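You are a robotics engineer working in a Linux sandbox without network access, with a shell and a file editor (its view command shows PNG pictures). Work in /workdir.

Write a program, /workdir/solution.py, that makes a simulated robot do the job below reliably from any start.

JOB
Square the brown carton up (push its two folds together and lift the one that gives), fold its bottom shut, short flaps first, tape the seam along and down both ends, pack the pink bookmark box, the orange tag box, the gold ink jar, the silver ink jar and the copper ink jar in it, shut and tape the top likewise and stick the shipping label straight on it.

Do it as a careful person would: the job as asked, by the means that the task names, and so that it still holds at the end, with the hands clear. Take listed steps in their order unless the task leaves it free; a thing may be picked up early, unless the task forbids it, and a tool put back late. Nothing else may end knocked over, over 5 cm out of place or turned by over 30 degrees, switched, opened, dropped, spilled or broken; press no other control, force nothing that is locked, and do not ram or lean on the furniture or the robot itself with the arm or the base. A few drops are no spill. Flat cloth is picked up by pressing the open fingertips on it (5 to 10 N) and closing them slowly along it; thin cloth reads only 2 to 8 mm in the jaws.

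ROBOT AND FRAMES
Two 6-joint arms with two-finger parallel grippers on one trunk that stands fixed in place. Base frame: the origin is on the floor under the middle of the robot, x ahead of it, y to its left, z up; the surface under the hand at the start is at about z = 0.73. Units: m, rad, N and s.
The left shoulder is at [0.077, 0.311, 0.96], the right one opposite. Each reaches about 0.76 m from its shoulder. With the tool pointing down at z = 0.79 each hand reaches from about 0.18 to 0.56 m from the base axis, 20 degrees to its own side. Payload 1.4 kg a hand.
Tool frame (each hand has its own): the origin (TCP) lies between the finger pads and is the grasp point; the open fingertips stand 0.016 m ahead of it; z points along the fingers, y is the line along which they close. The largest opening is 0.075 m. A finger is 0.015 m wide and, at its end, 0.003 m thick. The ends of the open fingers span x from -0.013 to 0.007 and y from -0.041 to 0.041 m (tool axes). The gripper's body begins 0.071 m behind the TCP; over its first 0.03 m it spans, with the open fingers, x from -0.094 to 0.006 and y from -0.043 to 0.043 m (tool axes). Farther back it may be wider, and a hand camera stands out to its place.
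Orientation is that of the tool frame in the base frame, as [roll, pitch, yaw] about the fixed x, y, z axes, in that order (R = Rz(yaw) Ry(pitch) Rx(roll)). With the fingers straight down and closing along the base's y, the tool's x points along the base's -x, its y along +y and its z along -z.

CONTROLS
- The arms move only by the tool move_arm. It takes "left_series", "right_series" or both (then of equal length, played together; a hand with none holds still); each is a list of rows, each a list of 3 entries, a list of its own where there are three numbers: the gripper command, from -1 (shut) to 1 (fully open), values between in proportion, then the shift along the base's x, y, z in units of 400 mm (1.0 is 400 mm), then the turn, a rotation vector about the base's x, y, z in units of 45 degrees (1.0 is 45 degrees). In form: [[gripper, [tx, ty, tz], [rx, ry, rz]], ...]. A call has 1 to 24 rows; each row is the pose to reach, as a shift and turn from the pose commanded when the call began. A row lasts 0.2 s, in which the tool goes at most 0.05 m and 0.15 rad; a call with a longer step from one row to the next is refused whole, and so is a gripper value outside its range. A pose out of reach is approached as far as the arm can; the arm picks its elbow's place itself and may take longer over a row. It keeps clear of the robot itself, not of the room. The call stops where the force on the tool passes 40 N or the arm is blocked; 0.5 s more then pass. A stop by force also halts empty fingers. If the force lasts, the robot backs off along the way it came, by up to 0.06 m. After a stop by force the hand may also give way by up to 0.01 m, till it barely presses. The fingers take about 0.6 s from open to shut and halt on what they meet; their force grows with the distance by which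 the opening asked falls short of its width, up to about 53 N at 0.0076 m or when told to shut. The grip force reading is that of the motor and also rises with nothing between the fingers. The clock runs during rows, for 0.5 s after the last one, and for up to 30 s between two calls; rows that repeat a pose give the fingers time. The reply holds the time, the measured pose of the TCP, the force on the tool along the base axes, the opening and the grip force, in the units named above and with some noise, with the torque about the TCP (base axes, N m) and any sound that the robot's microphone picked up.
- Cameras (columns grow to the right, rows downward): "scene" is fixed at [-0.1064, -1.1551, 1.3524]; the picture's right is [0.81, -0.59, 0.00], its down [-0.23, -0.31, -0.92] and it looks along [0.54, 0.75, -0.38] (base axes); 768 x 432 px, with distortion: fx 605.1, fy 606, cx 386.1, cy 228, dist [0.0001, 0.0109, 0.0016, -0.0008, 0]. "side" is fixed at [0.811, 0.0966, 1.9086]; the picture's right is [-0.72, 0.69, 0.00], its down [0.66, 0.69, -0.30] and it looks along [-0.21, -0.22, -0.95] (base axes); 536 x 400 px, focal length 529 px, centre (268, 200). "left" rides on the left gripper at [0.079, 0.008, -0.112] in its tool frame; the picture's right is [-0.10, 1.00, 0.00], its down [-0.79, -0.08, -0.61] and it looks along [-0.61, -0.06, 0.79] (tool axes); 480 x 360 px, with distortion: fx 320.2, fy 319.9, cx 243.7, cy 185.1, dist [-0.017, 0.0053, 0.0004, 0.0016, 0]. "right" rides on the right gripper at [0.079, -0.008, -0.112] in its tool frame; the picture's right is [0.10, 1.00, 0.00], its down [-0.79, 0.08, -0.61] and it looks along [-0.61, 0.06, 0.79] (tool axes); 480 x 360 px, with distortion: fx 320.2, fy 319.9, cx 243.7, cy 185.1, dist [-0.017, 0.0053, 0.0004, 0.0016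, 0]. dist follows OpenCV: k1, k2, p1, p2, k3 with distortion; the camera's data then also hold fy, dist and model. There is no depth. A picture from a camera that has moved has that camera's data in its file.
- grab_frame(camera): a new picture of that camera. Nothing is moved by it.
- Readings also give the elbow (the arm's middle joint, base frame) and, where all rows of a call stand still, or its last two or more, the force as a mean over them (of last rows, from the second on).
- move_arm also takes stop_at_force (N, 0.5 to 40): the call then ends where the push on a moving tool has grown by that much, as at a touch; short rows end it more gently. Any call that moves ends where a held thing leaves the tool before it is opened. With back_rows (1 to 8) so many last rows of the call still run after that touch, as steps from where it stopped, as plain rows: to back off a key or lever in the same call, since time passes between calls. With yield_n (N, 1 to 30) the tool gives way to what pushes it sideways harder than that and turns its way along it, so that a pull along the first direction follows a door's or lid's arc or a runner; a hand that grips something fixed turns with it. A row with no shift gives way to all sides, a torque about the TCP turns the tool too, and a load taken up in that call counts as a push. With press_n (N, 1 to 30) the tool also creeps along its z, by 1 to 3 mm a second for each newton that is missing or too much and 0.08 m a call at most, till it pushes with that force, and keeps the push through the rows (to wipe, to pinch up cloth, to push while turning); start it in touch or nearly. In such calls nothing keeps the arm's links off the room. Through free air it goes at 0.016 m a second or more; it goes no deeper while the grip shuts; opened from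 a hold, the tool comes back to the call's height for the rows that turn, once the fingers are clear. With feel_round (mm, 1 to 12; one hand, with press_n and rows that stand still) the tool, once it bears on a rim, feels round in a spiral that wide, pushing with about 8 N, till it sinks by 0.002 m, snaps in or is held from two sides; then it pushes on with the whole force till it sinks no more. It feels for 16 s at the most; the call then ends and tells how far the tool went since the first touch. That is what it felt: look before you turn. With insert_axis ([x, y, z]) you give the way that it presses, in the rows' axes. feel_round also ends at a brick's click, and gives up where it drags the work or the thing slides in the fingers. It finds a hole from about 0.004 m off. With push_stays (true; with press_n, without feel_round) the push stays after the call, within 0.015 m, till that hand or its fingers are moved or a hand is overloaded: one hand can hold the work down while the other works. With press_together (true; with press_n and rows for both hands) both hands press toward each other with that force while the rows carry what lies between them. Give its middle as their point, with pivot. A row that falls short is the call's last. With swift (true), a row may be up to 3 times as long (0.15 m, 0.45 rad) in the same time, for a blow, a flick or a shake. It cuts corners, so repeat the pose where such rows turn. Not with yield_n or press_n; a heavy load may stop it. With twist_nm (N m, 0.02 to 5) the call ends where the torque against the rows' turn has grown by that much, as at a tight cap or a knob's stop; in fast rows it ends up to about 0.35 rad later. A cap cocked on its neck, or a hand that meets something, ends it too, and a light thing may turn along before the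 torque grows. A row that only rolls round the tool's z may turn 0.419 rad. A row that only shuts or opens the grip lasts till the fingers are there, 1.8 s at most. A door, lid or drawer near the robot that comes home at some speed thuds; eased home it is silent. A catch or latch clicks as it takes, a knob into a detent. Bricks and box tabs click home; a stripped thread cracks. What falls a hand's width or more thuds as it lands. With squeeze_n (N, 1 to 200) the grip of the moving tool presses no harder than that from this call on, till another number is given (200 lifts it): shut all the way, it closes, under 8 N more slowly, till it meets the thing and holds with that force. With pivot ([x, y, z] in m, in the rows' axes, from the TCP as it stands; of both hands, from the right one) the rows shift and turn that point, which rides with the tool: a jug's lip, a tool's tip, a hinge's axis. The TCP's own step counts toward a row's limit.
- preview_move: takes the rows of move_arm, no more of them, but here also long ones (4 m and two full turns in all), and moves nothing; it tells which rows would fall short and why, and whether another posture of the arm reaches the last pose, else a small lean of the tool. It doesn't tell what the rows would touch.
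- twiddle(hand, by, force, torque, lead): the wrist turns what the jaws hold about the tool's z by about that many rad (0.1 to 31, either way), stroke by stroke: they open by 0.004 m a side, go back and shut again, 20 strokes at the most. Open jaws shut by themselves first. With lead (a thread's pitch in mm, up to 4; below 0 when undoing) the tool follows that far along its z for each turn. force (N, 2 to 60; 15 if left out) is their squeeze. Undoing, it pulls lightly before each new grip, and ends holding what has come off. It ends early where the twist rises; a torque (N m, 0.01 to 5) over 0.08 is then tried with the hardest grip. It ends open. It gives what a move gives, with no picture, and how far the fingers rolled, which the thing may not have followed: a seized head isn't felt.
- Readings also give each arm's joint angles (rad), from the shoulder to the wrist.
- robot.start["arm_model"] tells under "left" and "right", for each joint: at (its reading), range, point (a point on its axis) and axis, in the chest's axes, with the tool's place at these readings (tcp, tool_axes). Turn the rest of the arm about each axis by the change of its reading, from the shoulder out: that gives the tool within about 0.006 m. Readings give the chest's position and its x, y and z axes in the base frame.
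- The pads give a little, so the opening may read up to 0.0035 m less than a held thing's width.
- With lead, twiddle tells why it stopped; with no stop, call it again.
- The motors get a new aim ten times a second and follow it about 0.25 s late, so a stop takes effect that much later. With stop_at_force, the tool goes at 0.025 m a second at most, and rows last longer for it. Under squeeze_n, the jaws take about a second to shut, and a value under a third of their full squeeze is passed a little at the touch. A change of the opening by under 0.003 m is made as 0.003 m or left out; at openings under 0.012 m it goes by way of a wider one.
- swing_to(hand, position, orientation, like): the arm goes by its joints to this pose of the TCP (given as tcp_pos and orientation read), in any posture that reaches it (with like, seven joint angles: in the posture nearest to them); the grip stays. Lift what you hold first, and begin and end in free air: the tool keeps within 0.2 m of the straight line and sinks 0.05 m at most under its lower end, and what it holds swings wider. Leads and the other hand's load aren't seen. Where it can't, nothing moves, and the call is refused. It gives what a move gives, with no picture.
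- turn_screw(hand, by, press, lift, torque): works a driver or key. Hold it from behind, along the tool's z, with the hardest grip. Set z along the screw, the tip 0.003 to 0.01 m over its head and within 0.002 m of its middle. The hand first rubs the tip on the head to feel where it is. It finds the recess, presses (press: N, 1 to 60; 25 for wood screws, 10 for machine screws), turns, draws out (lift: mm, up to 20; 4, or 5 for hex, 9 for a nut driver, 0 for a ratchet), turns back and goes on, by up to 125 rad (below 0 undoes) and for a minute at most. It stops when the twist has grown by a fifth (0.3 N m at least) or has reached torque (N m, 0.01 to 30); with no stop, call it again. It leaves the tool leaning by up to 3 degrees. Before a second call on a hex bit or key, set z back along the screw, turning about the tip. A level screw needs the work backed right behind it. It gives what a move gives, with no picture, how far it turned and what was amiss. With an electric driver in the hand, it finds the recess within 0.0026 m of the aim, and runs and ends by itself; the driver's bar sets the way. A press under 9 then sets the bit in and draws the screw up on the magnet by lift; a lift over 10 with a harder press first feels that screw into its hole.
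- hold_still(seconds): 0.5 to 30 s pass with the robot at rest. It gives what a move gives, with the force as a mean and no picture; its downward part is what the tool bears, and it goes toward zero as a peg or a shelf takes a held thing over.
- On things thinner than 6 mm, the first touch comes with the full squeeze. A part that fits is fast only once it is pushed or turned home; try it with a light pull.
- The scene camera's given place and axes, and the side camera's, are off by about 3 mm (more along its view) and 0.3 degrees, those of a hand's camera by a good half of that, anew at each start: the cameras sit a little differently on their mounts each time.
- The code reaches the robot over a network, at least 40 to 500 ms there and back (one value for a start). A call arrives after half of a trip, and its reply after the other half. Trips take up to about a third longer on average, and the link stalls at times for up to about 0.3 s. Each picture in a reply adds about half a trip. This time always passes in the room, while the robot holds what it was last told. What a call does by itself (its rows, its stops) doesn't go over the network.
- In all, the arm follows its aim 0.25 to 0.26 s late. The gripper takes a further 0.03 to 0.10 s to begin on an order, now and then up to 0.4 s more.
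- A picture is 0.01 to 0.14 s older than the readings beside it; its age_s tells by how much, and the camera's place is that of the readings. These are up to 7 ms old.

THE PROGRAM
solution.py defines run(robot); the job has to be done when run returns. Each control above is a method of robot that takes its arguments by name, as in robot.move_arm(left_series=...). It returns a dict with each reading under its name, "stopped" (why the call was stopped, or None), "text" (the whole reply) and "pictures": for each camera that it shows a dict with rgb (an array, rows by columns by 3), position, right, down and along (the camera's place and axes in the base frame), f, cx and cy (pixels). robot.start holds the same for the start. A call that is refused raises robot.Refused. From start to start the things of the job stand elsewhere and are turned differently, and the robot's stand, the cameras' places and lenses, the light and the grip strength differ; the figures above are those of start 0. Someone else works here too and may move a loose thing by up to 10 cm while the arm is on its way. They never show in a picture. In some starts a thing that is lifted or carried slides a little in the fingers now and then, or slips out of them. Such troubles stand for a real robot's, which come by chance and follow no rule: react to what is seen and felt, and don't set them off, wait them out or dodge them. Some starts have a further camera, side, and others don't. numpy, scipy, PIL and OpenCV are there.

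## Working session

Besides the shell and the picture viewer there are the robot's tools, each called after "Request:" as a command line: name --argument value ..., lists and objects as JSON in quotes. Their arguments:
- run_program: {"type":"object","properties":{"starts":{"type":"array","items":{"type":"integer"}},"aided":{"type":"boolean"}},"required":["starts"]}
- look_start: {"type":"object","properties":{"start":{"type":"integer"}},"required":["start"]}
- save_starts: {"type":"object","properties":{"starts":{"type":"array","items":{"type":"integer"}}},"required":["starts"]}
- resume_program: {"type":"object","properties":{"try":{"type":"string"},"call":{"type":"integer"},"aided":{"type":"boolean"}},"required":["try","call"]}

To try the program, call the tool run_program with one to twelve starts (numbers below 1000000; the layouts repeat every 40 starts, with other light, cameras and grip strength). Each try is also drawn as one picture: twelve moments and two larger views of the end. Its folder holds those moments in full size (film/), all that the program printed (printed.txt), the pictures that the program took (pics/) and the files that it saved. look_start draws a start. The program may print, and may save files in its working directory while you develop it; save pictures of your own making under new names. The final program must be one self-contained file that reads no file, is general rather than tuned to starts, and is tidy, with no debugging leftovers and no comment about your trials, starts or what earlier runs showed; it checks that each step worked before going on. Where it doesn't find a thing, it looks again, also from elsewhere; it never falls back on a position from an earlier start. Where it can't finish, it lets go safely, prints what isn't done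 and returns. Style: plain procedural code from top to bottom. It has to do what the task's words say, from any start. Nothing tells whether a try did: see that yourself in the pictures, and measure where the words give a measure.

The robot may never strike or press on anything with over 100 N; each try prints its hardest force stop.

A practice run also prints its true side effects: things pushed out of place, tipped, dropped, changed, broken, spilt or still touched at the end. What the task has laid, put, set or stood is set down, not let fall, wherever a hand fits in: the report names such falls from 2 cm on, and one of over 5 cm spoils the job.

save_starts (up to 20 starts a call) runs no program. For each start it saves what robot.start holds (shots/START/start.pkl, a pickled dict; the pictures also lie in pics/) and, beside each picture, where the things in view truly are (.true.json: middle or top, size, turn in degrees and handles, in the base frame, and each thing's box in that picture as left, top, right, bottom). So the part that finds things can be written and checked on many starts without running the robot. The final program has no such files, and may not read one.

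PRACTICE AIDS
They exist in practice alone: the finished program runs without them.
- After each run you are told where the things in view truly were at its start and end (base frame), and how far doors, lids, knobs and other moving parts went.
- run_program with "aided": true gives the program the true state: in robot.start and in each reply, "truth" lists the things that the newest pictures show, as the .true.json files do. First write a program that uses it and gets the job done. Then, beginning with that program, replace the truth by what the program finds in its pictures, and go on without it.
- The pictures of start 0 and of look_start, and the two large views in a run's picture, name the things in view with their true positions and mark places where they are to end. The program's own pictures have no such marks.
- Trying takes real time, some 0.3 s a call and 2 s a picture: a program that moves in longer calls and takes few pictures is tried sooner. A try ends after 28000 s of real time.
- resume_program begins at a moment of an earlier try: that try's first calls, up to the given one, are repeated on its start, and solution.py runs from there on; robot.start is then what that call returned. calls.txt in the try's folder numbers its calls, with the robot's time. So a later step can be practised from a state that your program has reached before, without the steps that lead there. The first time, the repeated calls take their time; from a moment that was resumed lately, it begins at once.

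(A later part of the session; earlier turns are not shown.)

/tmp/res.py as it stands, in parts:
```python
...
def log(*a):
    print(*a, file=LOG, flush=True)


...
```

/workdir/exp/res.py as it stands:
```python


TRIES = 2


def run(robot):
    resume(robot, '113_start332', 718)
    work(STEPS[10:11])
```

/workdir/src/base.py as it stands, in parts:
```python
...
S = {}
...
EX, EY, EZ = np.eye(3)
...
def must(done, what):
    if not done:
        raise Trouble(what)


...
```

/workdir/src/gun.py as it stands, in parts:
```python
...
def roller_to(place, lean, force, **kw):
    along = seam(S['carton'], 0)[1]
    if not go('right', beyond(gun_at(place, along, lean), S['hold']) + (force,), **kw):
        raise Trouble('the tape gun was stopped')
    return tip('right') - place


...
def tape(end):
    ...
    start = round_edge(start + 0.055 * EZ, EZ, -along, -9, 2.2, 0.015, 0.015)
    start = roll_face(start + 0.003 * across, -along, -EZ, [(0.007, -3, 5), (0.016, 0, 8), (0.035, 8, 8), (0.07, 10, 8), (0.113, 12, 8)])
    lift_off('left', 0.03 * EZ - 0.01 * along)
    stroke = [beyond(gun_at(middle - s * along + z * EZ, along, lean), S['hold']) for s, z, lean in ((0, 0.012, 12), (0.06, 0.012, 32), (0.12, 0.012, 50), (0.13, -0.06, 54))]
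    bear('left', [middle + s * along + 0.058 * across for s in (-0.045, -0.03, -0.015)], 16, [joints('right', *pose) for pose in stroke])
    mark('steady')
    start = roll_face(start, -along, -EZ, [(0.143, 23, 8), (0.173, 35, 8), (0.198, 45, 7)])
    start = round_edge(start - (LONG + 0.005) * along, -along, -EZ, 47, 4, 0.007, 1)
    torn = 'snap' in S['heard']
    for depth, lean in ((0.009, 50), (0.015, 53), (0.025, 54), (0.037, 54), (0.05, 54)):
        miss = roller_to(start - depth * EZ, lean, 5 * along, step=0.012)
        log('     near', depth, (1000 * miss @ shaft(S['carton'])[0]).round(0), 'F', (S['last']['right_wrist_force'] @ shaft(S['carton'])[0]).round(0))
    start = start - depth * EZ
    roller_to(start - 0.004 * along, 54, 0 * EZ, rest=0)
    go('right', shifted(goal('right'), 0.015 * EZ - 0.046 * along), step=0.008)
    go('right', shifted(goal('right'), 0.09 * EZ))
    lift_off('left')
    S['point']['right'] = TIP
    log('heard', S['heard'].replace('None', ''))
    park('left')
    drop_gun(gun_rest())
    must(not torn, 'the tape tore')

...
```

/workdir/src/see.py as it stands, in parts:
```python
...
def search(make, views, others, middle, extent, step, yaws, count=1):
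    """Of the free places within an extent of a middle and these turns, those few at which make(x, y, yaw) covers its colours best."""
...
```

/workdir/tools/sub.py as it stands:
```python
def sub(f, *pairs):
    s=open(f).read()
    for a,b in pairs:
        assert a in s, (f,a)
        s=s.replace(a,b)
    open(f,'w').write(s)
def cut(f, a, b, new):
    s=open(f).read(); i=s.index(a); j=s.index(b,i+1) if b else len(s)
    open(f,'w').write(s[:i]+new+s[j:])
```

```bash
cd /workdir && cat src/base.py
```

```text
import numpy as np
import cv2
from scipy.ndimage import map_coordinates
from scipy.optimize import least_squares
from scipy.spatial.transform import Rotation

S = {}
HANDS = ('left', 'right')
OTHER = {'left': 'right', 'right': 'left'}
EX, EY, EZ = np.eye(3)
TABLE = 0.73
LOW = np.array([-2.58, -1.535, 0.035, -1.535, -1.535, -2.059])
HIGH = np.array([2.58, 2.059, 3.05, 1.535, 1.535, 2.059])
DRAG = np.radians([0.42, 1.0, 1.0, 1.0, 1.1, 0.85])
STIFF = np.array([80.0, 80.0, 80.0, 10.0, 10.0, 10.0])
TIP = np.array([0.001, 0.0, 0.016])
TIP_CORNERS = np.array([[x, y, 0.016] for x in (-0.004, 0.007) for y in (-0.002, 0.002)])


class Trouble(Exception):
    pass


# ---------------------------------------------------------------- geometry

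def vec(*a):
    return np.array(a, float)


def unit(v):
    v = np.asarray(v, float)
    return v / np.linalg.norm(v)


def heading(deg):
    return vec(np.cos(np.radians(deg)), np.sin(np.radians(deg)), 0)


def bearing(v):
    return np.degrees(np.arctan2(v[1], v[0]))


def wrap(deg, period=360):
    return (deg + period / 2) % period - period / 2


def from_rotvec(v):
    a = np.sqrt(v[0] * v[0] + v[1] * v[1] + v[2] * v[2])
    if a < 1e-12:
        return np.eye(3)
    K = np.array([[0, -v[2], v[1]], [v[2], 0, -v[0]], [-v[1], v[0], 0]]) / a
    return np.eye(3) + np.sin(a) * K + (1 - np.cos(a)) * K @ K


def rot(axis, deg):
    return from_rotvec(unit(axis) * np.radians(deg))


def turns(axis, a):
    """Rotations about base axis number axis, for an array of angles."""
    M, i, j = np.zeros(np.shape(a) + (3, 3)), (axis + 1) % 3, (axis + 2) % 3
    M[..., axis, axis] = 1
    M[..., i, i] = M[..., j, j] = np.cos(a)
    M[..., j, i], M[..., i, j] = np.sin(a), -np.sin(a)
    return M


def rotvec(R):
    return Rotation.from_matrix(R).as_rotvec()


def cross(a, b):
    return vec(a[1] * b[2] - a[2] * b[1], a[2] * b[0] - a[0] * b[2], a[0] * b[1] - a[1] * b[0])


def frame(z, x):
    z = unit(z)
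    x = unit(np.asarray(x, float) - z * np.dot(x, z))
    return np.stack([x, cross(z, x), z], 1)


def between(a, b, t):
    return a[0] + (b[0] - a[0]) * t, from_rotvec(rotvec(b[1] @ a[1].T) * t) @ a[1]


def shifted(a, by):
    return a[0] + by, a[1]


def within(outer, inner):
    return outer[0] + outer[1] @ inner[0], outer[1] @ inner[1]


def tip_at(p, R, tip=TIP):
    return np.asarray(p, float) - R @ tip, R


def touching(p, R, into):
    """The tool pose whose shut fingertips just meet a surface at p, pressing along into."""
    ahead = ((TIP_CORNERS - TIP) @ (into @ R)[..., None]).max(-2)
    return p - ahead * into - R @ TIP, R


# ---------------------------------------------------------------- the arms' model

def shoulder(hand):
    return vec(0.06, 0.3 if hand == 'left' else -0.3, 0.96)


def links(hand, q):
    """Elbow, wrist and tool pose of the nominal arm at these joint angles."""
    turn, upper, lower = turns(2, q[..., 0]), q[..., 1, None], q[..., 1, None] + q[..., 2, None] - 0.2402
    ahead = turn[..., 0]
    elbow = shoulder(hand) + (0.02 + 0.264 * np.sin(upper)) * ahead + 0.264 * np.cos(upper) * EZ
    wrist = elbow + 0.2522 * (np.sin(lower) * ahead + np.cos(lower) * EZ)
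    link = turn @ turns(1, q[..., 1] + q[..., 2] + q[..., 3] - np.pi / 2)
    R = (link @ turns(2, q[..., 4]) @ turns(0, q[..., 5]))[..., ::-1] * vec(-1, 1, 1)
    return elbow, wrist, wrist + 0.074 * link[..., 0] + 0.1663 * R[..., 2] + 0.044 * R[..., 0], R


def forward(hand, q):
    return links(hand, q)[2:]


def inverse(hand, p, R):
    """The joint angles of the nominal arm for a tool pose; the elbow comes out beyond straight where it is too far."""
    x, z = R[..., 0], R[..., 2]
    w = p - 0.1663 * z - 0.044 * x - shoulder(hand)
    q1 = np.arctan2(w[..., 1], w[..., 0])
    turn = turns(2, q1)
    q5 = np.arcsin(np.clip((z * turn[..., 1]).sum(-1), -1, 1))
    pitch = (np.arctan2(-z[..., 2], (z * turn[..., 0]).sum(-1)) + 2) % (2 * np.pi) - 2
    link = turn @ turns(1, pitch) @ turns(2, q5)
    q6 = np.arctan2((x * link[..., 1]).sum(-1), -(x * link[..., 2]).sum(-1))
    r, h = np.hypot(w[..., 0], w[..., 1]) - 0.02 - 0.074 * np.cos(pitch), w[..., 2] + 0.074 * np.sin(pitch)
    c = (r * r + h * h - 0.264 ** 2 - 0.2522 ** 2) / (2 * 0.264 * 0.2522)
    bend = np.where(c < 1, np.arccos(np.clip(c, -1, 1)), 1 - c)
    q2 = np.arctan2(r, h) - np.arctan2(0.2522 * np.sin(bend), 0.264 + 0.2522 * np.cos(bend))
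    q3 = bend + 0.2402
    return np.stack([q1, q2, q3, pitch - (q2 + q3 - np.pi / 2), q5, q6], -1)


def true_pose(hand, q, fault=None):
    """Where the tool really is at these joint readings, given the arm's joint offsets and the shift and tilt of its base."""
    fault = S['fault'][hand] if fault is None else fault
    p, R = forward(hand, q + fault[:6])
    B = from_rotvec(vec(fault[9], fault[10], 0))
    return shoulder(hand) + (p - shoulder(hand)) @ B.T + fault[6:9], B @ R


def joints(hand, p, R):
    """The joint readings that bring the tool to a true pose."""
    fault = S['fault'][hand]
    B = from_rotvec(vec(-fault[9], -fault[10], 0))
    return inverse(hand, shoulder(hand) + (p - fault[6:9] - shoulder(hand)) @ B.T, B @ R) - fault[:6]


def strain(hand, q, force, point):
    """How far the soft joints must be led for a point of the tool to push with this force."""
    p, R = forward(hand, q + np.vstack([np.zeros(6), np.eye(6) * 1e-4]))
    tips = p + R @ point
    return (tips[1:] - tips[0]) @ force / 1e-4 / STIFF


def sag(hand, q, push):
    return strain(hand, q, push, S['point'][hand]) + strain(hand, q, S['load'][hand][3] * EZ, S['load'][hand][:3])


def lead(hand, at, force, point=TIP):
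    """How far the tool's aim must lie beyond a pose for a point of it to push with this force."""
    q = joints(hand, *at)
    return np.linalg.norm(forward(hand, q + strain(hand, q, force, point))[0] - forward(hand, q)[0])


def slack(q):
    """How far the joints stay from their ends (rad); below 0 they are out of range."""
    return np.minimum(np.minimum(q - LOW, HIGH - q).min(-1), q[..., 2] - 0.45)


def room(hand, p, R):
    return slack(joints(hand, p, R))


def read_pose(hand, reply=None):
    r = reply or S['last']
    return vec(*r[hand + '_tcp_pos']), Rotation.from_euler('xyz', r[hand + '_orientation']).as_matrix()


def read_joints(hand):
    return inverse(hand, *read_pose(hand))


def pose(hand):
    return true_pose(hand, read_joints(hand))


def goal(hand):
    return true_pose(hand, S['want'][hand])


def tip(hand):
    p, R = pose(hand)
    return p + R @ S['point'][hand]


def lag(hand):
    p, R = goal(hand)
    return np.linalg.norm(tip(hand) - p - R @ S['point'][hand])


def width(hand):
    return S['last'][hand + '_gripper_width']


# ---------------------------------------------------------------- moving

def begin(robot):
    S.update(robot=robot, last=robot.start, things={}, at={}, maybe=[], taken={}, packed=[], astray=set(), attempt=0, heard='', cast={}, nudge={}, fixed=[name for name in robot.start['pictures'] if name not in HANDS])
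    for key in ('aim', 'want'):
        S[key] = {h: read_joints(h) for h in HANDS}
    for key, n in (('fault', 11), ('way', 6), ('trim', 6), ('push', 3), ('load', 4), ('held', (0, 4))):
        S[key] = {h: np.zeros(n) for h in HANDS}
    S['grip'] = {h: 1.0 for h in HANDS}
    S['point'] = {h: TIP for h in HANDS}


def steps(a, b, step, turn):
    return max(1, int(np.ceil(max(np.linalg.norm(b[0] - a[0]) / step, np.linalg.norm(rotvec(b[1] @ a[1].T)) / turn))))


def play(plan, **options):
    """Runs equally long lists of (joint angles, push) for one hand or both, leading each joint by its friction and load."""
    aims = {}
    for h, path in plan.items():
        if min(slack(q) for q, _ in path) < min(0.02, slack(S['want'][h]) - 0.03):
            raise Trouble('a pose is out of the %s arm\'s reach' % h)
    for h, path in plan.items():
        aims[h] = [forward(h, S['aim'][h])]
        for q, push in path:
            S['way'][h] = np.clip(S['way'][h] + (q - S['want'][h]) / 0.005, -1, 1)
            S['trim'][h] = S['trim'][h] * np.exp(-np.abs(q - S['want'][h]).max() / 0.6)
            more = DRAG * S['way'][h] + S['trim'][h] + sag(h, q, push)
            aims[h].append(forward(h, np.clip(q + more, np.maximum(LOW + 0.01, vec(-9, -9, 0.3, -9, -9, -9)), HIGH - 0.01)))
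            S['want'][h], S['push'][h] = q, push
    rows = []
    for i in range(len(path)):
        n = max(steps(a[i], a[i + 1], 0.049, 0.147) for a in aims.values())
        rows += [{h: between(a[i], a[i + 1], (k + 1) / n) for h, a in aims.items()} for k in range(n)]
    for i in range(0, len(rows), 24):
        series = {}
        for h in plan:
            p0, R0 = forward(h, S['aim'][h])
            series[h + '_series'] = [[float(S['grip'][h]), ((row[h][0] - p0) / 0.4).tolist(), (rotvec(row[h][1] @ R0.T) / (np.pi / 4)).tolist()]
                                     for row in rows[i:i + 24]]
            S['aim'][h] = inverse(h, *rows[i:i + 24][-1][h])
        reply = S['last'] = S['robot'].move_arm(**series, **options)
        trace(reply, plan)
        S['heard'] += str(reply.get('heard'))
        if reply['stopped'] or 'out of reach' in reply['text']:
            take_stock(plan, reply['stopped'])
            return False
    return True


def take_stock(moved, stopped):
    """After a call has ended early. A stop takes the lead off both arms, so the one that stood by has to press down anew."""
    for hand in HANDS:
        q = read_joints(hand)
        if stopped:
            S['aim'][hand] = q
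        elif hand in moved:
            S['aim'][hand] = q + DRAG * np.sign(S['aim'][hand] - q) + sag(hand, q, S['push'][hand])
            S['astray'].add(hand)
        if hand in moved:
            S['want'][hand] = q
            for key in ('way', 'trim', 'push'):
                S[key][hand] = S[key][hand] * 0
    for hand in HANDS:
        if stopped and S['push'][hand].any():
            S['push'][hand] = S['push'][hand] * EZ
            stay(hand)
    S['last']['stopped'] = stopped


def anchor(hand):
    """Gives a hand in free air its aim outright, since rows only shift the aim and it is not known exactly once a row has fallen short."""
    p, R = forward(hand, S['aim'][hand])
    try:
        S['last'] = S['robot'].swing_to(hand=hand, position=p.tolist(), orientation=Rotation.from_matrix(R).as_euler('xyz').tolist(),
                                        like=S['last'][hand + '_joint angles'])
    except S['robot'].Refused as why:
        log('anchor refused', why)
        return
    log('anchor', hand)
    trace(S['last'], [hand])
    S['astray'].discard(hand)
    if S['last']['stopped']:
        take_stock([hand], S['last']['stopped'])


def move(step=0.03, turn=0.12, rest=1, options=None, **ways):
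    """Moves one hand or both along straight lines through lists of (place, axes) or (place, axes, push); two lists go together."""
    count, plan = max(len(w) for w in ways.values()), {h: [] for h in ways}
    for h, way in ways.items():
        way = [goal(h) + (S['push'][h],)] + list(way) + [way[-1]] * (count - len(way))
        for i in range(count):
            way[i + 1] = (tuple(way[i + 1]) + way[i][2:])[:3]
        ways[h] = way
    for i in range(count):
        n = max(max(steps(w[i], w[i + 1], step, turn), int(np.ceil(np.linalg.norm(w[i + 1][2] - w[i][2]) / 2))) for w in ways.values())
        for h, w in ways.items():
            plan[h] += [(joints(h, *between(w[i], w[i + 1], t)), w[i][2] + (w[i + 1][2] - w[i][2]) * t) for t in np.arange(1, n + 1) / n]
    return play({h: path + path[-1:] * rest for h, path in plan.items()}, **(options or {}))


def go(hand, *poses, **kw):
    return move(**{hand: poses}, **kw)


def must(done, what):
    if not done:
        raise Trouble(what)


def push(**forces):
    return move(**{h: [goal(h) + (f,)] for h, f in forces.items()})


def press(hand, at, force):
    """Presses down at a pose with as much of a force as the soft arm gives without taking itself for blocked."""
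    force = min(force, force * 0.075 / (lead(hand, at, -force * EZ, S['point'][hand]) + 1e-9))
    must(any(go(hand, at + (-share * force * EZ,), step=0.01) for share in (1, 0.7)), 'the %s hand cannot press there' % hand)


def stay(*hands, rows=2, **options):
    return play({h: [(S['want'][h], S['push'][h])] * rows for h in hands}, **options)


def settle(*hands, tol=0.0015, tries=3):
    """Leads the joints of hands in free air on till they stand where they are wanted."""
    for _ in range(tries):
        off = [h for h in hands if lag(h) > tol]
        if not off:
            return
        for h in off:
            miss = S['want'][h] - read_joints(h)
            miss[np.abs(miss) < 0.002] = 0
            way = S['way'][h]
            S['trim'][h] = np.clip(S['trim'][h] + 0.8 * miss * np.abs(way), -0.12, 0.12)
            S['way'][h] = np.where(miss == 0, way, np.sign(miss) * np.where(way * miss > 0, 1, 0.7))
        stay(*off)


def open_to(hand, opening):
    """Sets the opening that the fingers take with the next move."""
    S['grip'][hand] = np.clip(opening / 0.0375 - 1, -1, 1)


def grip(hand, opening, rows=3, **options):
    open_to(hand, opening)
    stay(hand, rows=rows, **options)
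    return width(hand)


# ---------------------------------------------------------------- planning

def box(middle, axes, half):
    return np.asarray(middle, float), axes, np.asarray(half, float)


def obstacles(*but):
    """The table, the robot's trunk and the known things as boxes, without those named."""
    fixed = [box([0.7, 0, TABLE - 0.2], np.eye(3), [0.55, 2, 0.2]), box([-0.12, 0, 0.59], np.eye(3), [0.3, 0.42, 0.3]),
             box([-0.19, 0, 0.9], np.eye(3), [0.3, 0.35, 0.1])]
    return fixed + [b for name, boxes in S['things'].items() if name not in but for b in boxes]


def hand_shape(hand, opening=None):
    """Balls that cover a hand and what it holds: tool x, y, z, radius and the gap that each should keep."""
    half = ((S['grip'][hand] + 1) * 0.0375 if opening is None else opening) / 2
    balls = []
    for d in np.arange(0.012, 0.088, 0.005):
        thick = 0.002 + 0.176 * d + 0.18 * max(0, d - 0.025)
        balls += [[x, y, 0.016 - d, 0, 0.13 * d] for x in (0.007, -0.004 - 0.9 * d) for y in (-half - thick, half + thick)]
    balls += [[0.002 - 0.45 * d, side * (half + 0.36 * d - 0.012), 0.016 - d, 0.01, 0.008] for d in (0.05, 0.072) for side in (-1, 1)]
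    balls += [[x, y, -0.086, 0.016, 0.012] for x in (-0.08, -0.056, -0.032, -0.008) for y in (-0.03, 0, 0.03)]
    balls += [[0.079, 0, -0.115, 0.02, 0.012], [0.05, 0, -0.125, 0.01, 0.012], [0.02, 0, -0.13, 0.012, 0.012]]
    balls += [[-0.044, 0, z, 0.036, 0.015] for z in (-0.125, -0.166, -0.2)]
    return np.vstack([balls, np.c_[S['held'][hand], np.full(len(S['held'][hand]), 0.012)]])


def arm_balls(hand, q, shape):
    """The middles of the balls of a hand and its arm at joint readings q, with their radii and gaps."""
    p, R = true_pose(hand, q)
    q = q + S['fault'][hand][:6]
    elbow, wrist = links(hand, q)[:2]
    link = turns(2, q[..., 0]) @ turns(1, q[..., 1] + q[..., 2] + q[..., 3] - np.pi / 2)
    motor = [wrist + link @ vec(x, 0, z) for x, z in ((0.074, 0.052), (0.074, 0.084), (0.035, 0.03))]
    arm = np.stack(motor + [wrist + (elbow - wrist) * t for t in (0, 0.25, 0.5, 0.75, 1)] + [elbow + (shoulder(hand) - elbow) * t for t in (0.2, 0.4)], -2)
    middles = np.concatenate([p[..., None, :] + shape[:, :3] @ R.swapaxes(-1, -2), arm], -2)
    return middles, np.r_[shape[:, 3], [0.033] * 3, [0.045] * 4, [0.06, 0.06, 0.05]], np.r_[shape[:, 4], [0.02] * 10]


def gaps(middles, boxes):
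    """The distance of points from the nearest box; below 0 inside."""
    flat = middles.reshape(-1, 3).astype(np.float32)
    best = np.full(len(flat), np.inf, np.float32)
    for middle, axes, half in boxes:
        d = np.abs(flat @ axes.astype(np.float32) - (middle @ axes).astype(np.float32)) - half.astype(np.float32)
        outside = np.maximum(d, 0)
        best = np.minimum(best, np.sqrt(np.einsum('ij,ij->i', outside, outside)) + np.minimum(np.maximum(np.maximum(d[:, 0], d[:, 1]), d[:, 2]), 0))
    return best.reshape(middles.shape[:-1])


def apart(middles, hand, q):
    """The distance of points from an arm that stands at q."""
    others, radii, _ = arm_balls(hand, q, hand_shape(hand))
    keep = np.r_[np.arange(0, 64, 7), np.arange(64, len(radii))]
    d = np.sqrt(np.maximum((middles ** 2).sum(-1)[..., None] - 2 * middles @ others[keep].T + (others[keep] ** 2).sum(-1), 0))
    return (d - np.maximum(radii[keep], 0.012)).min(-1)


def crowding(hand, q, other):
    """The least distance from the axis of one hand to that of the other arm; the robot stops where it falls to about 0.12."""
    lines = []
    for h, angles in ((hand, q), (OTHER[hand], other)):
        elbow, wrist, p, R = links(h, angles)
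        lines.append([np.stack([p, p + R @ vec(-0.044, 0, -0.086), p + R @ vec(-0.044, 0, -0.166)], -2)[..., None, :],
                      np.stack([elbow + (end - elbow) * t for end in (wrist, shoulder(h)) for t in np.arange(0, 0.9, 0.2)], -2)[..., None, :, :]])
    return np.minimum(*[np.linalg.norm(a[0] - b[1], axis=-1).min((-2, -1)) for a, b in (lines, lines[::-1])])


def give(hand, p, R, force):
    """About how far the soft wrist gives when the tool pushes with a force."""
    lever = p - links(hand, joints(hand, p, R))[1]
    return np.linalg.norm(np.cross(lever, force), axis=-1) * np.linalg.norm(lever, axis=-1) / STIFF[3]


def tool_axes():
    """Orientations of the tool all over the lower half of the sphere."""
    if 'axes' not in S:
        S['axes'] = np.array([rot(heading(az + 90), -tilt) @ frame(-EZ, heading(spin))
                              for tilt in range(0, 91, 10) for az in np.linspace(0, 360, int(24 * np.sin(np.radians(tilt))) + 1, endpoint=False)
                              for spin in range(0, 360, 20)])
    return S['axes']


def pose_costs(hand, p, R, boxes, other=None, opening=None, soft=()):
    """What speaks against each of many tool poses: joints near their ends, boxes and the other arm too near.
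    The fingers' ends may touch the soft boxes."""
    q = joints(hand, p, R)
    free = slack(q)
    cost, ok = np.full(len(q), np.inf), free > 0.08
    if ok.any():
        middles, radii, gap = arm_balls(hand, q[ok], hand_shape(hand, opening))
        d = gaps(middles, boxes)
        if len(soft):
            d[:, 12:] = np.minimum(d[:, 12:], gaps(middles[:, 12:], soft) + 0.003)
        wrist = np.linalg.norm((middles[:, -7] - shoulder(hand))[:, :2], axis=1)
        cost[ok] = (np.maximum(0.45 - free[ok], 0) / 0.25) ** 2 + (np.maximum(0.16 - wrist, 0) / 0.03) ** 2
        cost[ok] += (np.maximum(0.16 - np.linalg.norm(middles[:, 64:86] - shoulder(hand), axis=-1).min(-1), 0) / 0.02) ** 2
        if other is not None:
            d = np.minimum(d, apart(middles, OTHER[hand], other) - 0.01)
            cost[ok] += (np.maximum(0.16 - crowding(hand, q[ok], other), 0) / 0.01) ** 2
        clear = ((d - radii) / gap).min(-1)
        cost[ok] += (np.maximum(1.3 - clear, 0) / 0.6) ** 2 + (np.maximum(0.5 - clear, 0) / 0.12) ** 2
    return cost


def touches(at, into, **more):
    """A stage at which the shut fingertips meet a surface."""
    return dict(poses=touching(at, tool_axes(), into), opening=0, **more)


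def pinches(at, normal, opening, **more):
    """A stage at which the fingers close along a normal."""
    first = frame(cross(normal, vec(0.3, 0.2, 1)), normal)[:, [1, 0, 2]] * vec(-1, 1, 1)
    R = np.array([rot(normal, a) @ first * flip for a in range(0, 360, 5) for flip in (vec(1, 1, 1), vec(-1, -1, 1))])
    return dict(poses=(np.tile(at, (len(R), 1)), R), opening=opening, **more)


def plan(hand, stages):
    """Picks a tool pose for each stage, so that the hand keeps clear and turns little.
    A stage holds poses, opening and boxes, and perhaps soft (boxes), other (the other arm's joints),
    off (a shift that the tool must be able to make), force (with which it is to push) and extra (a cost for each pose)."""
    layers = []
    for stage in stages:
        p, R = stage['poses']
        cost = (give(hand, p, R, stage.get('force', np.zeros(3))) / 0.02) ** 2 + stage.get('extra', 0)
        for at in [p] + ([p + stage['off']] if 'off' in stage else []):
            cost = cost + pose_costs(hand, at, R, stage['boxes'], stage.get('other'), stage['opening'], stage.get('soft', ()))
        keep = np.argsort(cost)[:500]
        keep = keep[cost[keep] < 60]
        if not len(keep):
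            return None, np.inf
        total, came = cost[keep], None
        if layers:
            before, sofar, _ = layers[-1]
            swing = np.arccos(np.clip((R[keep].reshape(-1, 9) @ before[1].reshape(-1, 9).T - 1) / 2, -1, 1))
            options = sofar + (swing / 0.5) ** 2 + 0.6 * swing + 100 * (swing > 0.9)
            came, total = options.argmin(1), total + options.min(1)
        layers.append(((p[keep], R[keep]), total, came))
    k, poses = layers[-1][1].argmin(), []
    cost = layers[-1][1][k]
    for (p, R), _, came in layers[::-1]:
        poses.insert(0, (p[k], R[k]))
        k = k if came is None else came[k]
    return poses, cost


def easiest(hand, ways, boxes, opening=None):
    """Of (extra cost, list of poses), the list that the arm can follow most easily, with its cost."""
    p, R = [np.array([at[i] for _, way in ways for at in way]) for i in (0, 1)]
    costs = pose_costs(hand, p, R, boxes, None, opening).reshape(len(ways), -1).max(1) + [extra for extra, _ in ways]
    return ways[costs.argmin()][1], costs.min()


def joint_line(corners, step):
    path = [corners[0][None]]
    for a, b in zip(corners, corners[1:]):
        n = int(np.abs(b - a).max() / step) + 1
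        path.append(a + (b - a) * np.arange(1, n + 1)[:, None] / n)
    return np.vstack(path)


def travel(hand, target, roughly=False):
    """Takes a hand by its joints to a pose, on a way that keeps clear of the things and of the other arm.
    Where the robot will not go the whole way, it tries another; roughly, it is content with as far as it got."""
    for k in range(3):
        arrived = play({hand: [(q, np.zeros(3)) for q in free_way(hand, joints(hand, *target), k)]})
        if arrived and hand not in S['taken'] and (hand in S['astray'] or lag(hand) > 0.014):
            anchor(hand)
        if arrived or roughly:
            return
        must(not S['last']['stopped'], 'the %s arm was stopped on its way' % hand)
    raise Trouble('the %s arm does not get where it should' % hand)


def free_way(hand, q1, seed):
    """Joint angles that lead to q1 clear of everything; with seed 0, the straight way is among those tried."""
    boxes, shape = obstacles(), hand_shape(hand)
    shape = np.vstack([shape, np.r_[TIP, 0.008, 0]])

    def clearance(q):
        (middles, radii, _), other = arm_balls(hand, q, shape), S['want'][OTHER[hand]]
        return np.minimum((np.minimum(gaps(middles, boxes), apart(middles, OTHER[hand], other) - 0.01) - radii).min(-1), crowding(hand, q, other) - 0.125)

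    q0 = S['want'][hand]
    ends = np.maximum(clearance(np.array([q0, q1])), 0.004)
    ways, chance = [[q0, q1]][seed:], np.random.default_rng(seed)
    for k in range(80 * seed, 300):
        lift = [vec(0, -chance.uniform(0, 0.25 + k / 300), 0, 0, 0, 0) + chance.normal(0, 0.04 + k / 900, 6) for _ in range(2)]
        t = chance.uniform(0, 0.4, 2) * (k % 2)
        ways.append([q0, q0 + (q1 - q0) * t[0] + lift[0], q1 + (q0 - q1) * t[1] + lift[1], q1])
    best = -np.inf, None
    for way in sorted(ways, key=lambda w: np.linalg.norm(np.diff(w, axis=0), axis=1).sum()):
        q = joint_line(way, 0.04)[1:]
        if slack(q).min() < min(0.08, slack(q0), slack(q1)):
            continue
        need = np.minimum(0.03, np.minimum(ends[0] - 0.003 + 0.06 * np.abs(q - q0).max(1), ends[1] - 0.003 + 0.06 * np.abs(q - q1).max(1)))
        best = max(best, ((clearance(q) - need).min(), way), key=lambda b: b[0])
        if best[0] >= 0:
            break
    log('travel', hand, round(best[0], 3), ends.round(3))
    if best[0] < -0.02:
        raise Trouble('the %s arm finds no free way' % hand)
    q = joint_line(best[1], 0.1)
    if hand in S['taken']:
        # What is carried is kept low, so that it does not fall far if it slips.
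        (p, R), i = true_pose(hand, q), np.arange(len(q))
        lower = joints(hand, p - np.arange(0, 0.2, 0.01)[:, None, None] * EZ, R)
        depth = ((clearance(lower[1:]) > 0.035) & (slack(lower[1:]) > 0.15)).cumprod(0).sum(0) * (i > 0) * (i < i[-1])
        q = lower[(depth + 3 * np.abs(i - i[:, None])).min(1), i]
    return list(q[1:]) + [q1]


def let_off(hand):
    """Notes that a hand holds nothing."""
    S['held'][hand], S['load'][hand] = np.zeros((0, 4)), np.zeros(4)
    S['taken'].pop(hand, None)


def withdraw(hand, by, step=0.03):
    """Shifts the fingertips, leaning the tool as far as the arm needs to get there."""
    p, R = goal(hand)
    axis = cross(p - shoulder(hand), EZ)
    poses = [tip_at(p + R @ TIP + by, rot(axis, lean) @ R) for lean in (0, 6, -6, 12, -12, 18, 26, 34)]
    return go(hand, max(poses, key=lambda pose: min(room(hand, *pose), 0.15)) + (np.zeros(3),), step=step)


def park(hand):
    way = heading(10 if hand == 'left' else -25)
    travel(hand, tip_at(shoulder(hand) + 0.33 * way + 0.03 * EZ, frame(0.5 * way - EZ, -way)))


def camera_mount(hand):
    """The hand camera's place and its axes (right, down, along) in the tool frame."""
    s = 1 if hand == 'left' else -1
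    right, along = vec(-0.10 * s, 1, 0), unit(vec(-0.61, -0.06 * s, 0.79))
    right = unit(right - along * (right @ along))
    return vec(0.079, 0.008 * s, -0.112), np.stack([right, cross(along, right), along], 1)


def aim_camera(hand, target, toward, distance):
    """Brings a hand's camera to look at a target, as nearly along toward as the arm allows."""
    at, axes = camera_mount(hand)
    sight = unit(axes @ vec(0, -0.22, 1))
    R = np.concatenate([tool_axes()] * 3)
    far = distance * np.repeat([1, 0.85, 1.2], len(tool_axes()))
    p = target - far[:, None] * (R @ sight) - R @ at
    cost = pose_costs(hand, p, R, obstacles(), S['want'][OTHER[hand]], 0.075) + 12 * (1 - R @ sight @ unit(toward)) + np.abs(far / distance - 1) * 2
    i = cost.argmin()
    log('aim', hand, cost[i].round(1), (R[i] @ sight).round(2), far[i])
    travel(hand, (p[i], R[i]), roughly=True)
```

```bash
cd /workdir && cat src/dbg.py src/carton.py src/main.py exp/common.py exp/full.py; cat r.sh m.sh mv.sh
```

```text
import pickle
REC = open('rec.pkl', 'wb')
LOG = open('log.txt', 'w')
np.set_printoptions(precision=4, suppress=True, linewidth=200, legacy='1.25')


def log(*a):
    print(*a, file=LOG, flush=True)


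def slim(r):
    return {k: v for k, v in r.items() if k != 'pictures'}


def dump(*a):
    pickle.dump(a, REC)
    REC.flush()


def mine():
    return {k: v for k, v in S.items() if k not in ('robot', 'last', 'axes', 'n', 'cache', 'seen', 'fresh')}


def trace(r, plan):
    S['n'] = S.get('n', 0) + 1
    S['fresh'] = {}
    dump('move', S['n'], slim(r), mine(), list(plan))
    for h in plan:
        g, G = goal(h)
        log('  #%d %s' % (S['n'], h[0]), (tip(h) * 1000).round(0), 'e', ((tip(h) - g - G @ S['point'][h]) * 1000).round(0), 'F', np.round(r[h + '_wrist_force']), 'w%.1f/%.0f' % (1000 * r[h + '_gripper_width'], r[h + '_finger_force']), (r['stopped'] or '')[:70])
    for line in r['text'].split('\n'):
        if not line.startswith(('t:', 'stop', 'left_', 'right_', 'chest', 'left joints', 'right joints')) and line:
            log('     !', line)


def truth():
    t = S['last'].get('truth') or []
    t = t['things'] if isinstance(t, dict) else t
    return {x['name']: x for x in t}


def wait(t):
    S['n'] = S.get('n', 0) + 1
    S['last'] = S['robot'].hold_still(seconds=t)


def mark(name):
    wait(0.5)
    dump('move', S['n'], slim(S['last']), mine(), [])
    log('MARK', name, S['n'])


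def resume(robot, run, n):
    begin(robot)
    f = open('/workdir/runs/%s/rec.pkl' % run, 'rb')
    while True:
        try:
            r = pickle.load(f)
        except EOFError:
            break
        if r[0] == 'move' and r[1] <= n:
            S.update(r[3])
    S['n'] = n
    log('resumed', run, n, robot.start.get('t'))



def grab(name):
    S['n'] = S.get('n', 0) + 1
    r = S['robot'].grab_frame(camera=name)
    S['last'] = {**S['last'], **slim(r)}
    S.setdefault('seen', {}).update(truth()); S.setdefault('fresh', {}).update(truth())
    dump('snap', S['n'], name, r['pictures'][name], slim(S['last']), r.get('truth'), {h: np.copy(S['fault'][h]) for h in HANDS}, mine())
    return r['pictures'][name]


# ---------------------------------------------------------------- the carton's model

LONG, WIDE, TALL, CARD, FLAP = 0.22, 0.15, 0.101, 0.0035, 0.0763


def carton(middle, axes, opened, flaps):
    """Axes: along the long walls, across them, bottom to top. Flaps: four at the bottom, four at the top, in degrees inward."""
    return {'middle': np.asarray(middle, float), 'axes': axes, 'opened': float(opened), 'flaps': np.asarray(flaps, float)}


def folds(c):
    """The middles of the four folds; wall k runs from fold k to the next, and walls 0 and 2 are the long ones."""
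    u, v, _ = c['axes'].T
    half = WIDE / 2 * (np.sin(np.radians(c['opened'])) * v - np.cos(np.radians(c['opened'])) * u)
    return c['middle'] + np.array([-LONG / 2 * u - half, LONG / 2 * u - half, LONG / 2 * u + half, -LONG / 2 * u + half])


def hinge(c, k):
    """Middle of the hinge of flap k, with the directions along it, out of the wall and out of the carton's end."""
    a, b = folds(c)[[k % 4, (k + 1) % 4]]
    along, end = unit(b - a), c['axes'][:, 2] * (1 if k > 3 else -1)
    out = cross(along, c['axes'][:, 2])
    return (a + b) / 2 + out * CARD / 2 + end * (0.047 if k % 2 else 0.051), along, out, end


def flap_frame(c, k, angle=None):
    """The hinge of flap k, the direction from it to the flap's edge and the flap's outer normal."""
    at, _, out, end = hinge(c, k)
    a = np.radians(c['flaps'][k] if angle is None else angle)
    return at, np.cos(a) * end - np.sin(a) * out, np.cos(a) * out + np.sin(a) * end


def plates(c):
    """The four walls and the eight flaps as boxes."""
    walls, flaps = [], []
    for k in range(8):
        at, along, out, end = hinge(c, k)
        _, reach, normal = flap_frame(c, k)
        half = (WIDE if k % 2 else LONG) / 2
        flaps.append(box(at + reach * FLAP / 2, np.stack([along, reach, normal], 1), [half - 0.003, FLAP / 2, CARD / 2]))
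        if k < 4:
            walls.append(box(at - end * ((at - c['middle']) @ end), np.stack([along, end, out], 1), [half, TALL / 2, CARD / 2]))
    return walls + flaps


def moved(c, turn=np.eye(3), about=None, by=0):
    about = c['middle'] if about is None else about
    return dict(c, middle=about + turn @ (c['middle'] - about) + by, axes=turn @ c['axes'])


def reopened(c, opened):
    """The lying carton opened to another angle, the wall on the table staying where it is."""
    s = dict(c, opened=float(opened))
    return moved(s, by=folds(c)[0] - folds(s)[0])


def corners(boxes):
    signs = np.array([[x, y, z] for x in (-1, 1) for y in (-1, 1) for z in (-1, 1)])
    return np.vstack([middle + (signs * half) @ axes.T for middle, axes, half in boxes])


def on_table(c):
    return moved(c, by=(TABLE - corners(plates(c))[:, 2].min()) * EZ)


def bench():
    """The carton's working place, on the table and clear of the tray, and the turn of its long walls that suits both arms there."""
    place = vec(max(np.clip(S['edge'] + 0.16, 0.43, 0.445), S['edge'] + 0.065), min(-0.2, corners(S['things']['tray'])[:, 1].min() - 0.155), 0)
    return place, bearing(place - shoulder('right')) - 62


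def note_carton(c):
    S['carton'], S['things']['carton'] = c, plates(c)


# ---------------------------------------------------------------- the job

def let_go():
    """Puts back what the hands hold, frees them from the carton and parks them."""
    for hand in HANDS[::-1]:
        S['point'][hand] = TIP
        name, at = S['taken'].get(hand, (None, None))
        if name is None or width(hand) < 0.01:
            let_off(hand)
            name = None
            grip(hand, min(width(hand) + 0.015, 0.075) if width(hand) > 0.001 else 0, squeeze_n=200)
        try:
            if 'carton' in S and np.linalg.norm((tip(hand) - S['carton']['middle'])[:2]) < 0.2:
                if not name:
                    withdraw(hand, 0.015 * EZ - 0.05 * goal(hand)[1][:, 2])
                withdraw(hand, max(corners(plates(S['carton']))[:, 2].max() + 0.03 - tip(hand)[2], 0.01) * EZ)
            else:
                withdraw(hand, 0.03 * EZ)
        except Trouble:
            push(**{hand: 0 * EZ})
        if name:
            travel(hand, shifted(at, 0.04 * EZ))
            go(hand, at, step=0.008)
            grip(hand, min(width(hand) + 0.02, 0.075))
            let_off(hand)
            note(name, S['at'][name])
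            withdraw(hand, 0.05 * EZ)
    for hand in HANDS:
        park(hand)


def put_gun_back():
    shift_gun(S['home'])
    for hand in HANDS:
        park(hand)


STEPS = ([('finding the things', survey, ()), ('squaring the carton up', square_up, ()), ('standing it on its top', stand, (0,)),
          ('shutting and taping the bottom', seal, (0,)), ('turning the carton over', stand, (1,))]
         + [('packing the ' + TITLES[name], pack, (name,)) for name in SIZES]
         + [('shutting and taping the top', seal, (1,)), ('taking the label', take_label, ()), ('laying the label on', lay_label, ()),
            ('pressing the label on', press_label, ()), ('putting the tape gun back', put_gun_back, ())])


def attempt(what, step, arguments):
    """Tries a step several times, letting go after each failure. Tells whether it was done."""
    for S['attempt'] in range(TRIES):
        try:
            log('STEP', what, S.get('n'), S['last'].get('t'))
            step(*arguments)
            mark(what)
            return True
        except (Trouble, S['robot'].Refused) as trouble:
            print('While %s: %s.' % (what, trouble))
            log('TROUBLE', S.get('n'), trouble)
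        for _ in range(3):
            try:
                let_go()
                break
            except (Trouble, S['robot'].Refused) as trouble:
                print('While letting go: %s.' % trouble)
        if S['taken']:
            break
    return False


def work(steps):
    for i, step in enumerate(steps):
        if not attempt(*step):
            print('Not done: %s.' % '; '.join(what for what, _, _ in steps[i:]))
            return
    print('The carton is packed, taped and labelled.')


SIDES = ('front', 'left', 'back', 'right')
NAMES = {'pink': 'pink bookmark box', 'orange': 'orange tag box', 'gold': 'gold ink jar', 'silver': 'silver ink jar', 'copper': 'copper ink jar'}

def yawed(deg):
    return rot(EZ, deg)

def truth_carton(t):
    """the carton in its own labelling, from the truth"""
    c = S.get('own') or carton([0, 0, 0], np.eye(3), 2, np.zeros(8))
    c = carton([0, 0, 0], np.eye(3), c['opened'], c['flaps'].copy())
    for n, s, o in (('back', -1, 180), ('left', 1, 0), ('right', 1, 0)):
        if 'brown carton %s wall' % n in t: c['opened'] = o + s * t['brown carton %s wall' % n]['now']
    names = ['brown carton %s wall' % s for s in SIDES] + ['brown carton %s %s flap' % (s, e) for e in ('bottom', 'top') for s in SIDES]
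    names[0] = 'brown carton'
    for k in range(8):
        if names[4 + k] in t: c['flaps'][k] = t[names[4 + k]]['now']
    P, Q = [], []
    for i, (n, b) in enumerate(zip(names, plates(c))):
        if n in t:
            P.append(b[0]); Q.append(t[n]['centre'])
            if i > 3: P.append(hinge(c, i - 4)[0]); Q.append(t[n]['pivot'])
    if len(P) < 4: return None
    P, Q = np.array(P), np.array(Q)
    R = Rotation.align_vectors(Q - Q.mean(0), P - P.mean(0))[0].as_matrix()
    c.update(axes=R, middle=Q.mean(0) - R @ P.mean(0))
    S['own'] = c
    return c

def true_x(name, t=None):
    t = S.get('seen', {}) if t is None else t
    if name == 'flat':
        c = truth_carton(t)
        return None if c is None else vec(*c['middle'][:2], bearing(c['axes'][:, 0]))
    full = {'gun': 'red tape gun', 'label': 'shipping label', **NAMES}.get(name)
    if full in t:
        x = t[full]; p = vec(*x['centre'])
        if name == 'gun': p = p + yawed(x['yaw']) @ vec(.039, .005, 0)
        return vec(p[0], p[1], x['yaw'] + (90 if name == 'label' else 0))

def error(name, x):
    t = true_x(name)
    return '' if t is None else 'ERR %.0f %.0f %.0f' % (*(1000 * (x - t)[:2]), 0 if name in JARS else wrap(x[2] - t[2], 360 if name in ('gun', 'flat') else 180))

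def judge(c, found, i, views):
    t = truth_carton(S.get('fresh', {}))
    text = ''
    if t is not None:
        flip = np.diag(c['axes'].T @ t['axes']).round()
        text = 'ERR %s rot %s open %.0f flaps %s' % ((1000 * (c['middle'] - t['middle'])).round(0), np.degrees(rotvec(c['axes'] @ t['axes'].T)).round(0), c['opened'] - t['opened'], t['flaps'].round(0))
    log('  see #%d' % S.get('n', 0), i, [v['name'][:2] for v in views], 'found %.2f' % found, (1000 * c['middle']).round(0), 'yaw %.0f open %.0f' % (bearing(c['axes'][:, 0]), c['opened']), c['flaps'].round(0), text)
    return c


TRIES = 6


def run(robot):
    begin(robot)
    work(STEPS)
#!/bin/bash
# r.sh run n first last : builds a program that resumes there with these steps
cd /workdir; cat > exp/res.py <<E


TRIES = ${5:-2}


def run(robot):
    resume(robot, '$1', $2)
    work(STEPS[$3:$4])
E
./m.sh res
#!/bin/bash
cd /workdir; ./mk.sh src/base.py src/dbg.py src/carton.py exp/common.py $(for f in see things survey square turn flaps gun pack label main; do [ -f src/$f.py ] && echo src/$f.py; done) exp/$1.py
#!/bin/bash
# mv.sh run from-regex skip n
cd /workdir; d=$(ls -d runs/$1* | tail -1); sed -n "/$2/,\$p" $d/log.txt | sed -E 's/\. /  /g; s/\.\]/]/g; s/ +/ /g; s/\[ /[/g' | cut -c1-${W:-150} | tail -n +${3:-1} | head -${4:-40}
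```

```bash
cd /workdir && ls runs | tail -20; grep -n -E "edge |near |MARK|heard|tape wall|TROUBLE" runs/115*/log.txt | sed -E 's/\. /  /g; s/ +/ /g' | cut -c1-120 | head -80
```

```text
110_start313
110_start314
110_start316
110_start318
111_start297
112_start316
113_start320
113_start321
113_start322
113_start324
113_start325
113_start326
113_start327
113_start329
113_start331
113_start332
113_start333
113_start334
114_start332
115_start332
47:MARK creased 751
92:MARK first 791
135:MARK shut 826
153: ! heard: rip
156: ! heard: snap, rip
161: ! heard: rip
162: edge -18 past -15 sunk -3 False
164: edge -13 past -13 sunk -3 False
166: edge -9 past -9 sunk -5 True
168: edge -4 past -7 sunk -5 True
170: edge 0 past -4 sunk -5 True
172: edge 5 past 3 sunk -4 True
174: edge 9 past 9 sunk 0 True
176: edge 14 past 13 sunk 3 True
178: edge 18 past 17 sunk 25 True
180: ! heard: rip
187: ! heard: rip
190: ! heard: rip
200:MARK steady 864
202: ! heard: rip
205: ! heard: rip
208: ! heard: rip
211: ! heard: rip
212: edge -18 past -26 sunk -1 False
214: edge -13 past -19 sunk -1 False
216: edge -9 past -12 sunk -1 False
218: edge -4 past -6 sunk -1 True
220: edge 0 past 1 sunk -0 True
222: edge 5 past 11 sunk 7 True
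224: edge 9 past 14 sunk 11 True
226: ! heard: rip, snap
227: near 0.009 [ 44 -24 28.] F [-1 -1 -2.]
229: near 0.015 [ 49 -26 30.] F [-0 1 -2.]
231: near 0.025 [ 51 -28 38.] F [ 0 0 -1.]
233: near 0.037 [ 55 -31 50.] F [1 0 1.]
235: near 0.05 [ 63 -36 62.] F [-0 0 3.]
237: ! heard: rip
239: ! heard: rip
241: ! heard: snap
243:heard ripripripripripripripriprip, snapripripsnap
265: tape wall right [True, True]
271: tape wall left [False, False]
272:TROUBLE 902 the tape does not run down both ends
349:MARK shut 947
366: ! heard: rip
369: ! heard: snap, rip
374: ! heard: rip
375: edge -18 past -15 sunk -1 False
377: edge -13 past -13 sunk -2 False
379: edge -9 past -7 sunk -4 True
381: edge -4 past -6 sunk -4 True
383: edge 0 past -2 sunk -4 True
385: edge 5 past 5 sunk 1 True
387: edge 9 past 9 sunk 5 True
389: edge 14 past 12 sunk 28 True
391: ! heard: rip
398: ! heard: rip
401: ! heard: rip
411:MARK steady 983
413: ! heard: rip
416: ! heard: rip
419: ! heard: rip
422: edge -18 past -25 sunk -3 False
424: edge -13 past -22 sunk -3 False
426: edge -9 past -15 sunk -3 False
428: edge -4 past -9 sunk -3 False
430: edge 0 past -4 sunk -3 True
432: ! heard: rip
433: edge 5 past 9 sunk 5 True
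435: edge 9 past 13 sunk 10 True
437: ! heard: rip
438: near 0.009 [5 3 9.] F [-5 1 -3.]
440: near 0.015 [ 5 4 11.] F [-4 -0 -2.]
442: near 0.025 [ 5 5 13.] F [-5 0 -3.]
444: near 0.037 [ 5 5 14.] F [-5 -1 -2.]
446: near 0.05 [ 5 5 15.] F [-5 -0 -1.]
451:heard ripripripripripripripriprip
456: ! heard: snap
474: tape wall right [True, True]
480: tape wall left [True, False]
```

```bash
cd /workdir && for r in runs/113_*; do echo $r; grep -B1 -A4 -E "near 0.009" $r/log.txt | grep -E "near" >/dev/null; python3 - "$r" <<'E'
import sys,re
L=open(sys.argv[1]+'/log.txt').read().split('\n')
last=None;row=[]
for l in L:
    if ' edge ' in l: last=l.strip()
    if ' near ' in l:
        m=re.search(r'near (\S+) \[(.*?)\]',l)
        v=[int(float(x)) for x in m.group(2).split()]
        row.append('%d/%d/%d'%tuple(v))
        if m.group(1)=='0.05':
            print('   ',last,'|',' '.join(row)); row=[]
E
done
```

```text
runs/113_start320
    edge 5 past 8 sunk 12 True | 6/-5/1 8/-4/3 7/-5/4 7/-5/5 7/-5/5
    edge -4 past 7 sunk 13 True | 4/-6/-3 4/-4/-1 3/-3/0 4/-2/1 4/-2/3
    edge 9 past 14 sunk 18 True | 8/-6/2 8/-6/3 8/-5/3 9/-4/5 8/-5/5
runs/113_start321
    edge 9 past 12 sunk 12 True | 9/-6/-1 8/-5/2 8/-4/3 8/-4/5 9/-4/4
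    edge 5 past 8 sunk 14 True | 4/-5/-4 4/-6/-3 4/-5/-1 5/-6/0 5/-6/1
runs/113_start322
runs/113_start324
    edge 5 past 11 sunk 14 True | 8/-6/0 8/-5/1 8/-6/3 8/-5/4 8/-5/5
    edge 5 past 11 sunk 15 True | 6/-5/0 6/-5/2 6/-5/2 6/-7/4 7/-8/4
    edge 0 past 7 sunk 11 True | 6/-7/-3 6/-5/-2 6/-4/-1 6/-3/1 6/-4/1
runs/113_start325
    edge 5 past 11 sunk 20 True | 8/-8/-1 8/-7/1 8/-6/2 8/-6/3 9/-6/3
runs/113_start326
runs/113_start327
    edge 0 past 7 sunk 8 True | 2/-3/-3 2/-1/-2 2/-1/-1 2/-1/1 2/-1/3
    edge 0 past 11 sunk 15 True | 5/-6/-3 5/-6/-2 5/-6/0 5/-5/2 5/-5/3
runs/113_start329
    edge 5 past 9 sunk 13 True | 4/-6/-5 4/-4/-4 4/-4/-3 6/-5/-1 7/-6/-1
    edge 5 past 10 sunk 18 True | 7/-9/-4 8/-8/-2 8/-7/-1 8/-7/1 8/-7/1
    edge 0 past 5 sunk 8 True | 6/-8/-5 6/-6/-2 6/-5/-1 6/-5/-1 6/-5/-1
    edge 5 past 10 sunk 15 True | 9/-9/-4 9/-9/-2 9/-7/-2 9/-6/0 9/-6/0
runs/113_start331
    edge 5 past 10 sunk 13 True | 6/-6/0 7/-5/1 7/-6/2 7/-7/4 8/-7/5
    edge 5 past 13 sunk 16 True | 9/-9/-1 9/-8/1 9/-7/3 9/-7/4 9/-8/3
runs/113_start332
    edge 9 past 16 sunk 17 True | 8/-6/2 8/-4/3 8/-6/3 9/-5/5 9/-6/6
runs/113_start333
runs/113_start334
    edge -4 past 5 sunk 8 True | 3/-3/-1 3/-3/1 3/-1/2 3/-2/3 3/-1/4
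    edge -4 past 5 sunk 16 False | 4/-7/-1 4/-4/0 5/-4/1 4/-4/3 4/-3/4
```

```bash
cd /workdir && python3 - <<'E'
exec(open('tools/sub.py').read())
sub('src/gun.py',
("""    torn = 'snap' in S['heard']
    for depth, lean in ((0.009, 50), (0.015, 53), (0.025, 54), (0.037, 54), (0.05, 54)):
        miss = roller_to(start - depth * EZ, lean, 5 * along, step=0.012)
""","""    torn, trailing = 'snap' in S['heard'], 0
    for depth, lean, force in ((0.009, 49, 0), (0.012, 51, 5), (0.018, 53, 5), (0.027, 54, 5), (0.038, 54, 5), (0.05, 54, 5)):
        place = start - (depth + trailing) * EZ
        miss = roller_to(place, lean, force * along, step=0.012)
        trailing = np.clip(miss[2] - 0.003, 0, 0.015)
        must(miss @ along < 0.025, 'the tape gun has left the carton')
"""),
("""    start = start - depth * EZ
    roller_to(start - 0.004 * along, 54, 0 * EZ, rest=0)
""","""    roller_to(place - 0.004 * along, 54, 0 * EZ, rest=0)
"""))
E
./r.sh 115_start332 718 10 11 1; sed -n 1,12p runs/115_start332/log.txt | cut -c1-200; grep -n "STEP" runs/115_start332/log.txt
```

```text
resumed 113_start332 718 1477.5
STEP shutting and taping the top 718 1477.5
aim left 0.0 [ 0.23 -0.77 -0.59] 0.44
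travel left 0.035 [0.068 0.065]
  #719 l [373.  13. 967.] e [-1. -2.  0.] F [-3.  4. -1.] w0.0/14 
  see #721 0 ['sc', 'le'] found 0.67 [ 383. -146.  783.] yaw 135 open 90 [90. 90. 90. 90. -1. 92. 10. -1.] ERR [1. 6. 1.] rot [-0. -0. -0.] open 1 flaps [90. 90. 90. 90.  1. 92.  9. -1.]
travel left 0.036 [0.056 0.068]
  #722 l [386. 358. 988.] e [ 1.  1. -2.] F [ 3.  0. -0.] w0.0/14 
aim left 0.0 [ 0.23 -0.77 -0.59] 0.44
travel left 0.037 [0.068 0.067]
  #723 l [311.  69. 964.] e [-2. -0. -2.] F [ 1. -1.  1.] w0.0/14 
  see #725 0 ['sc', 'le'] found 0.73 [ 382. -146.  783.] yaw 135 open 90 [90. 90. 90. 90.  0. 92. 10. -1.] ERR [1. 6. 1.] rot [-0. -0. -0.] open 1 flaps [90. 90. 90. 90.  1. 92.  9. -1.]
2:STEP shutting and taping the top 718 1477.5
281:STEP shutting and taping the top 908 1843.5
```

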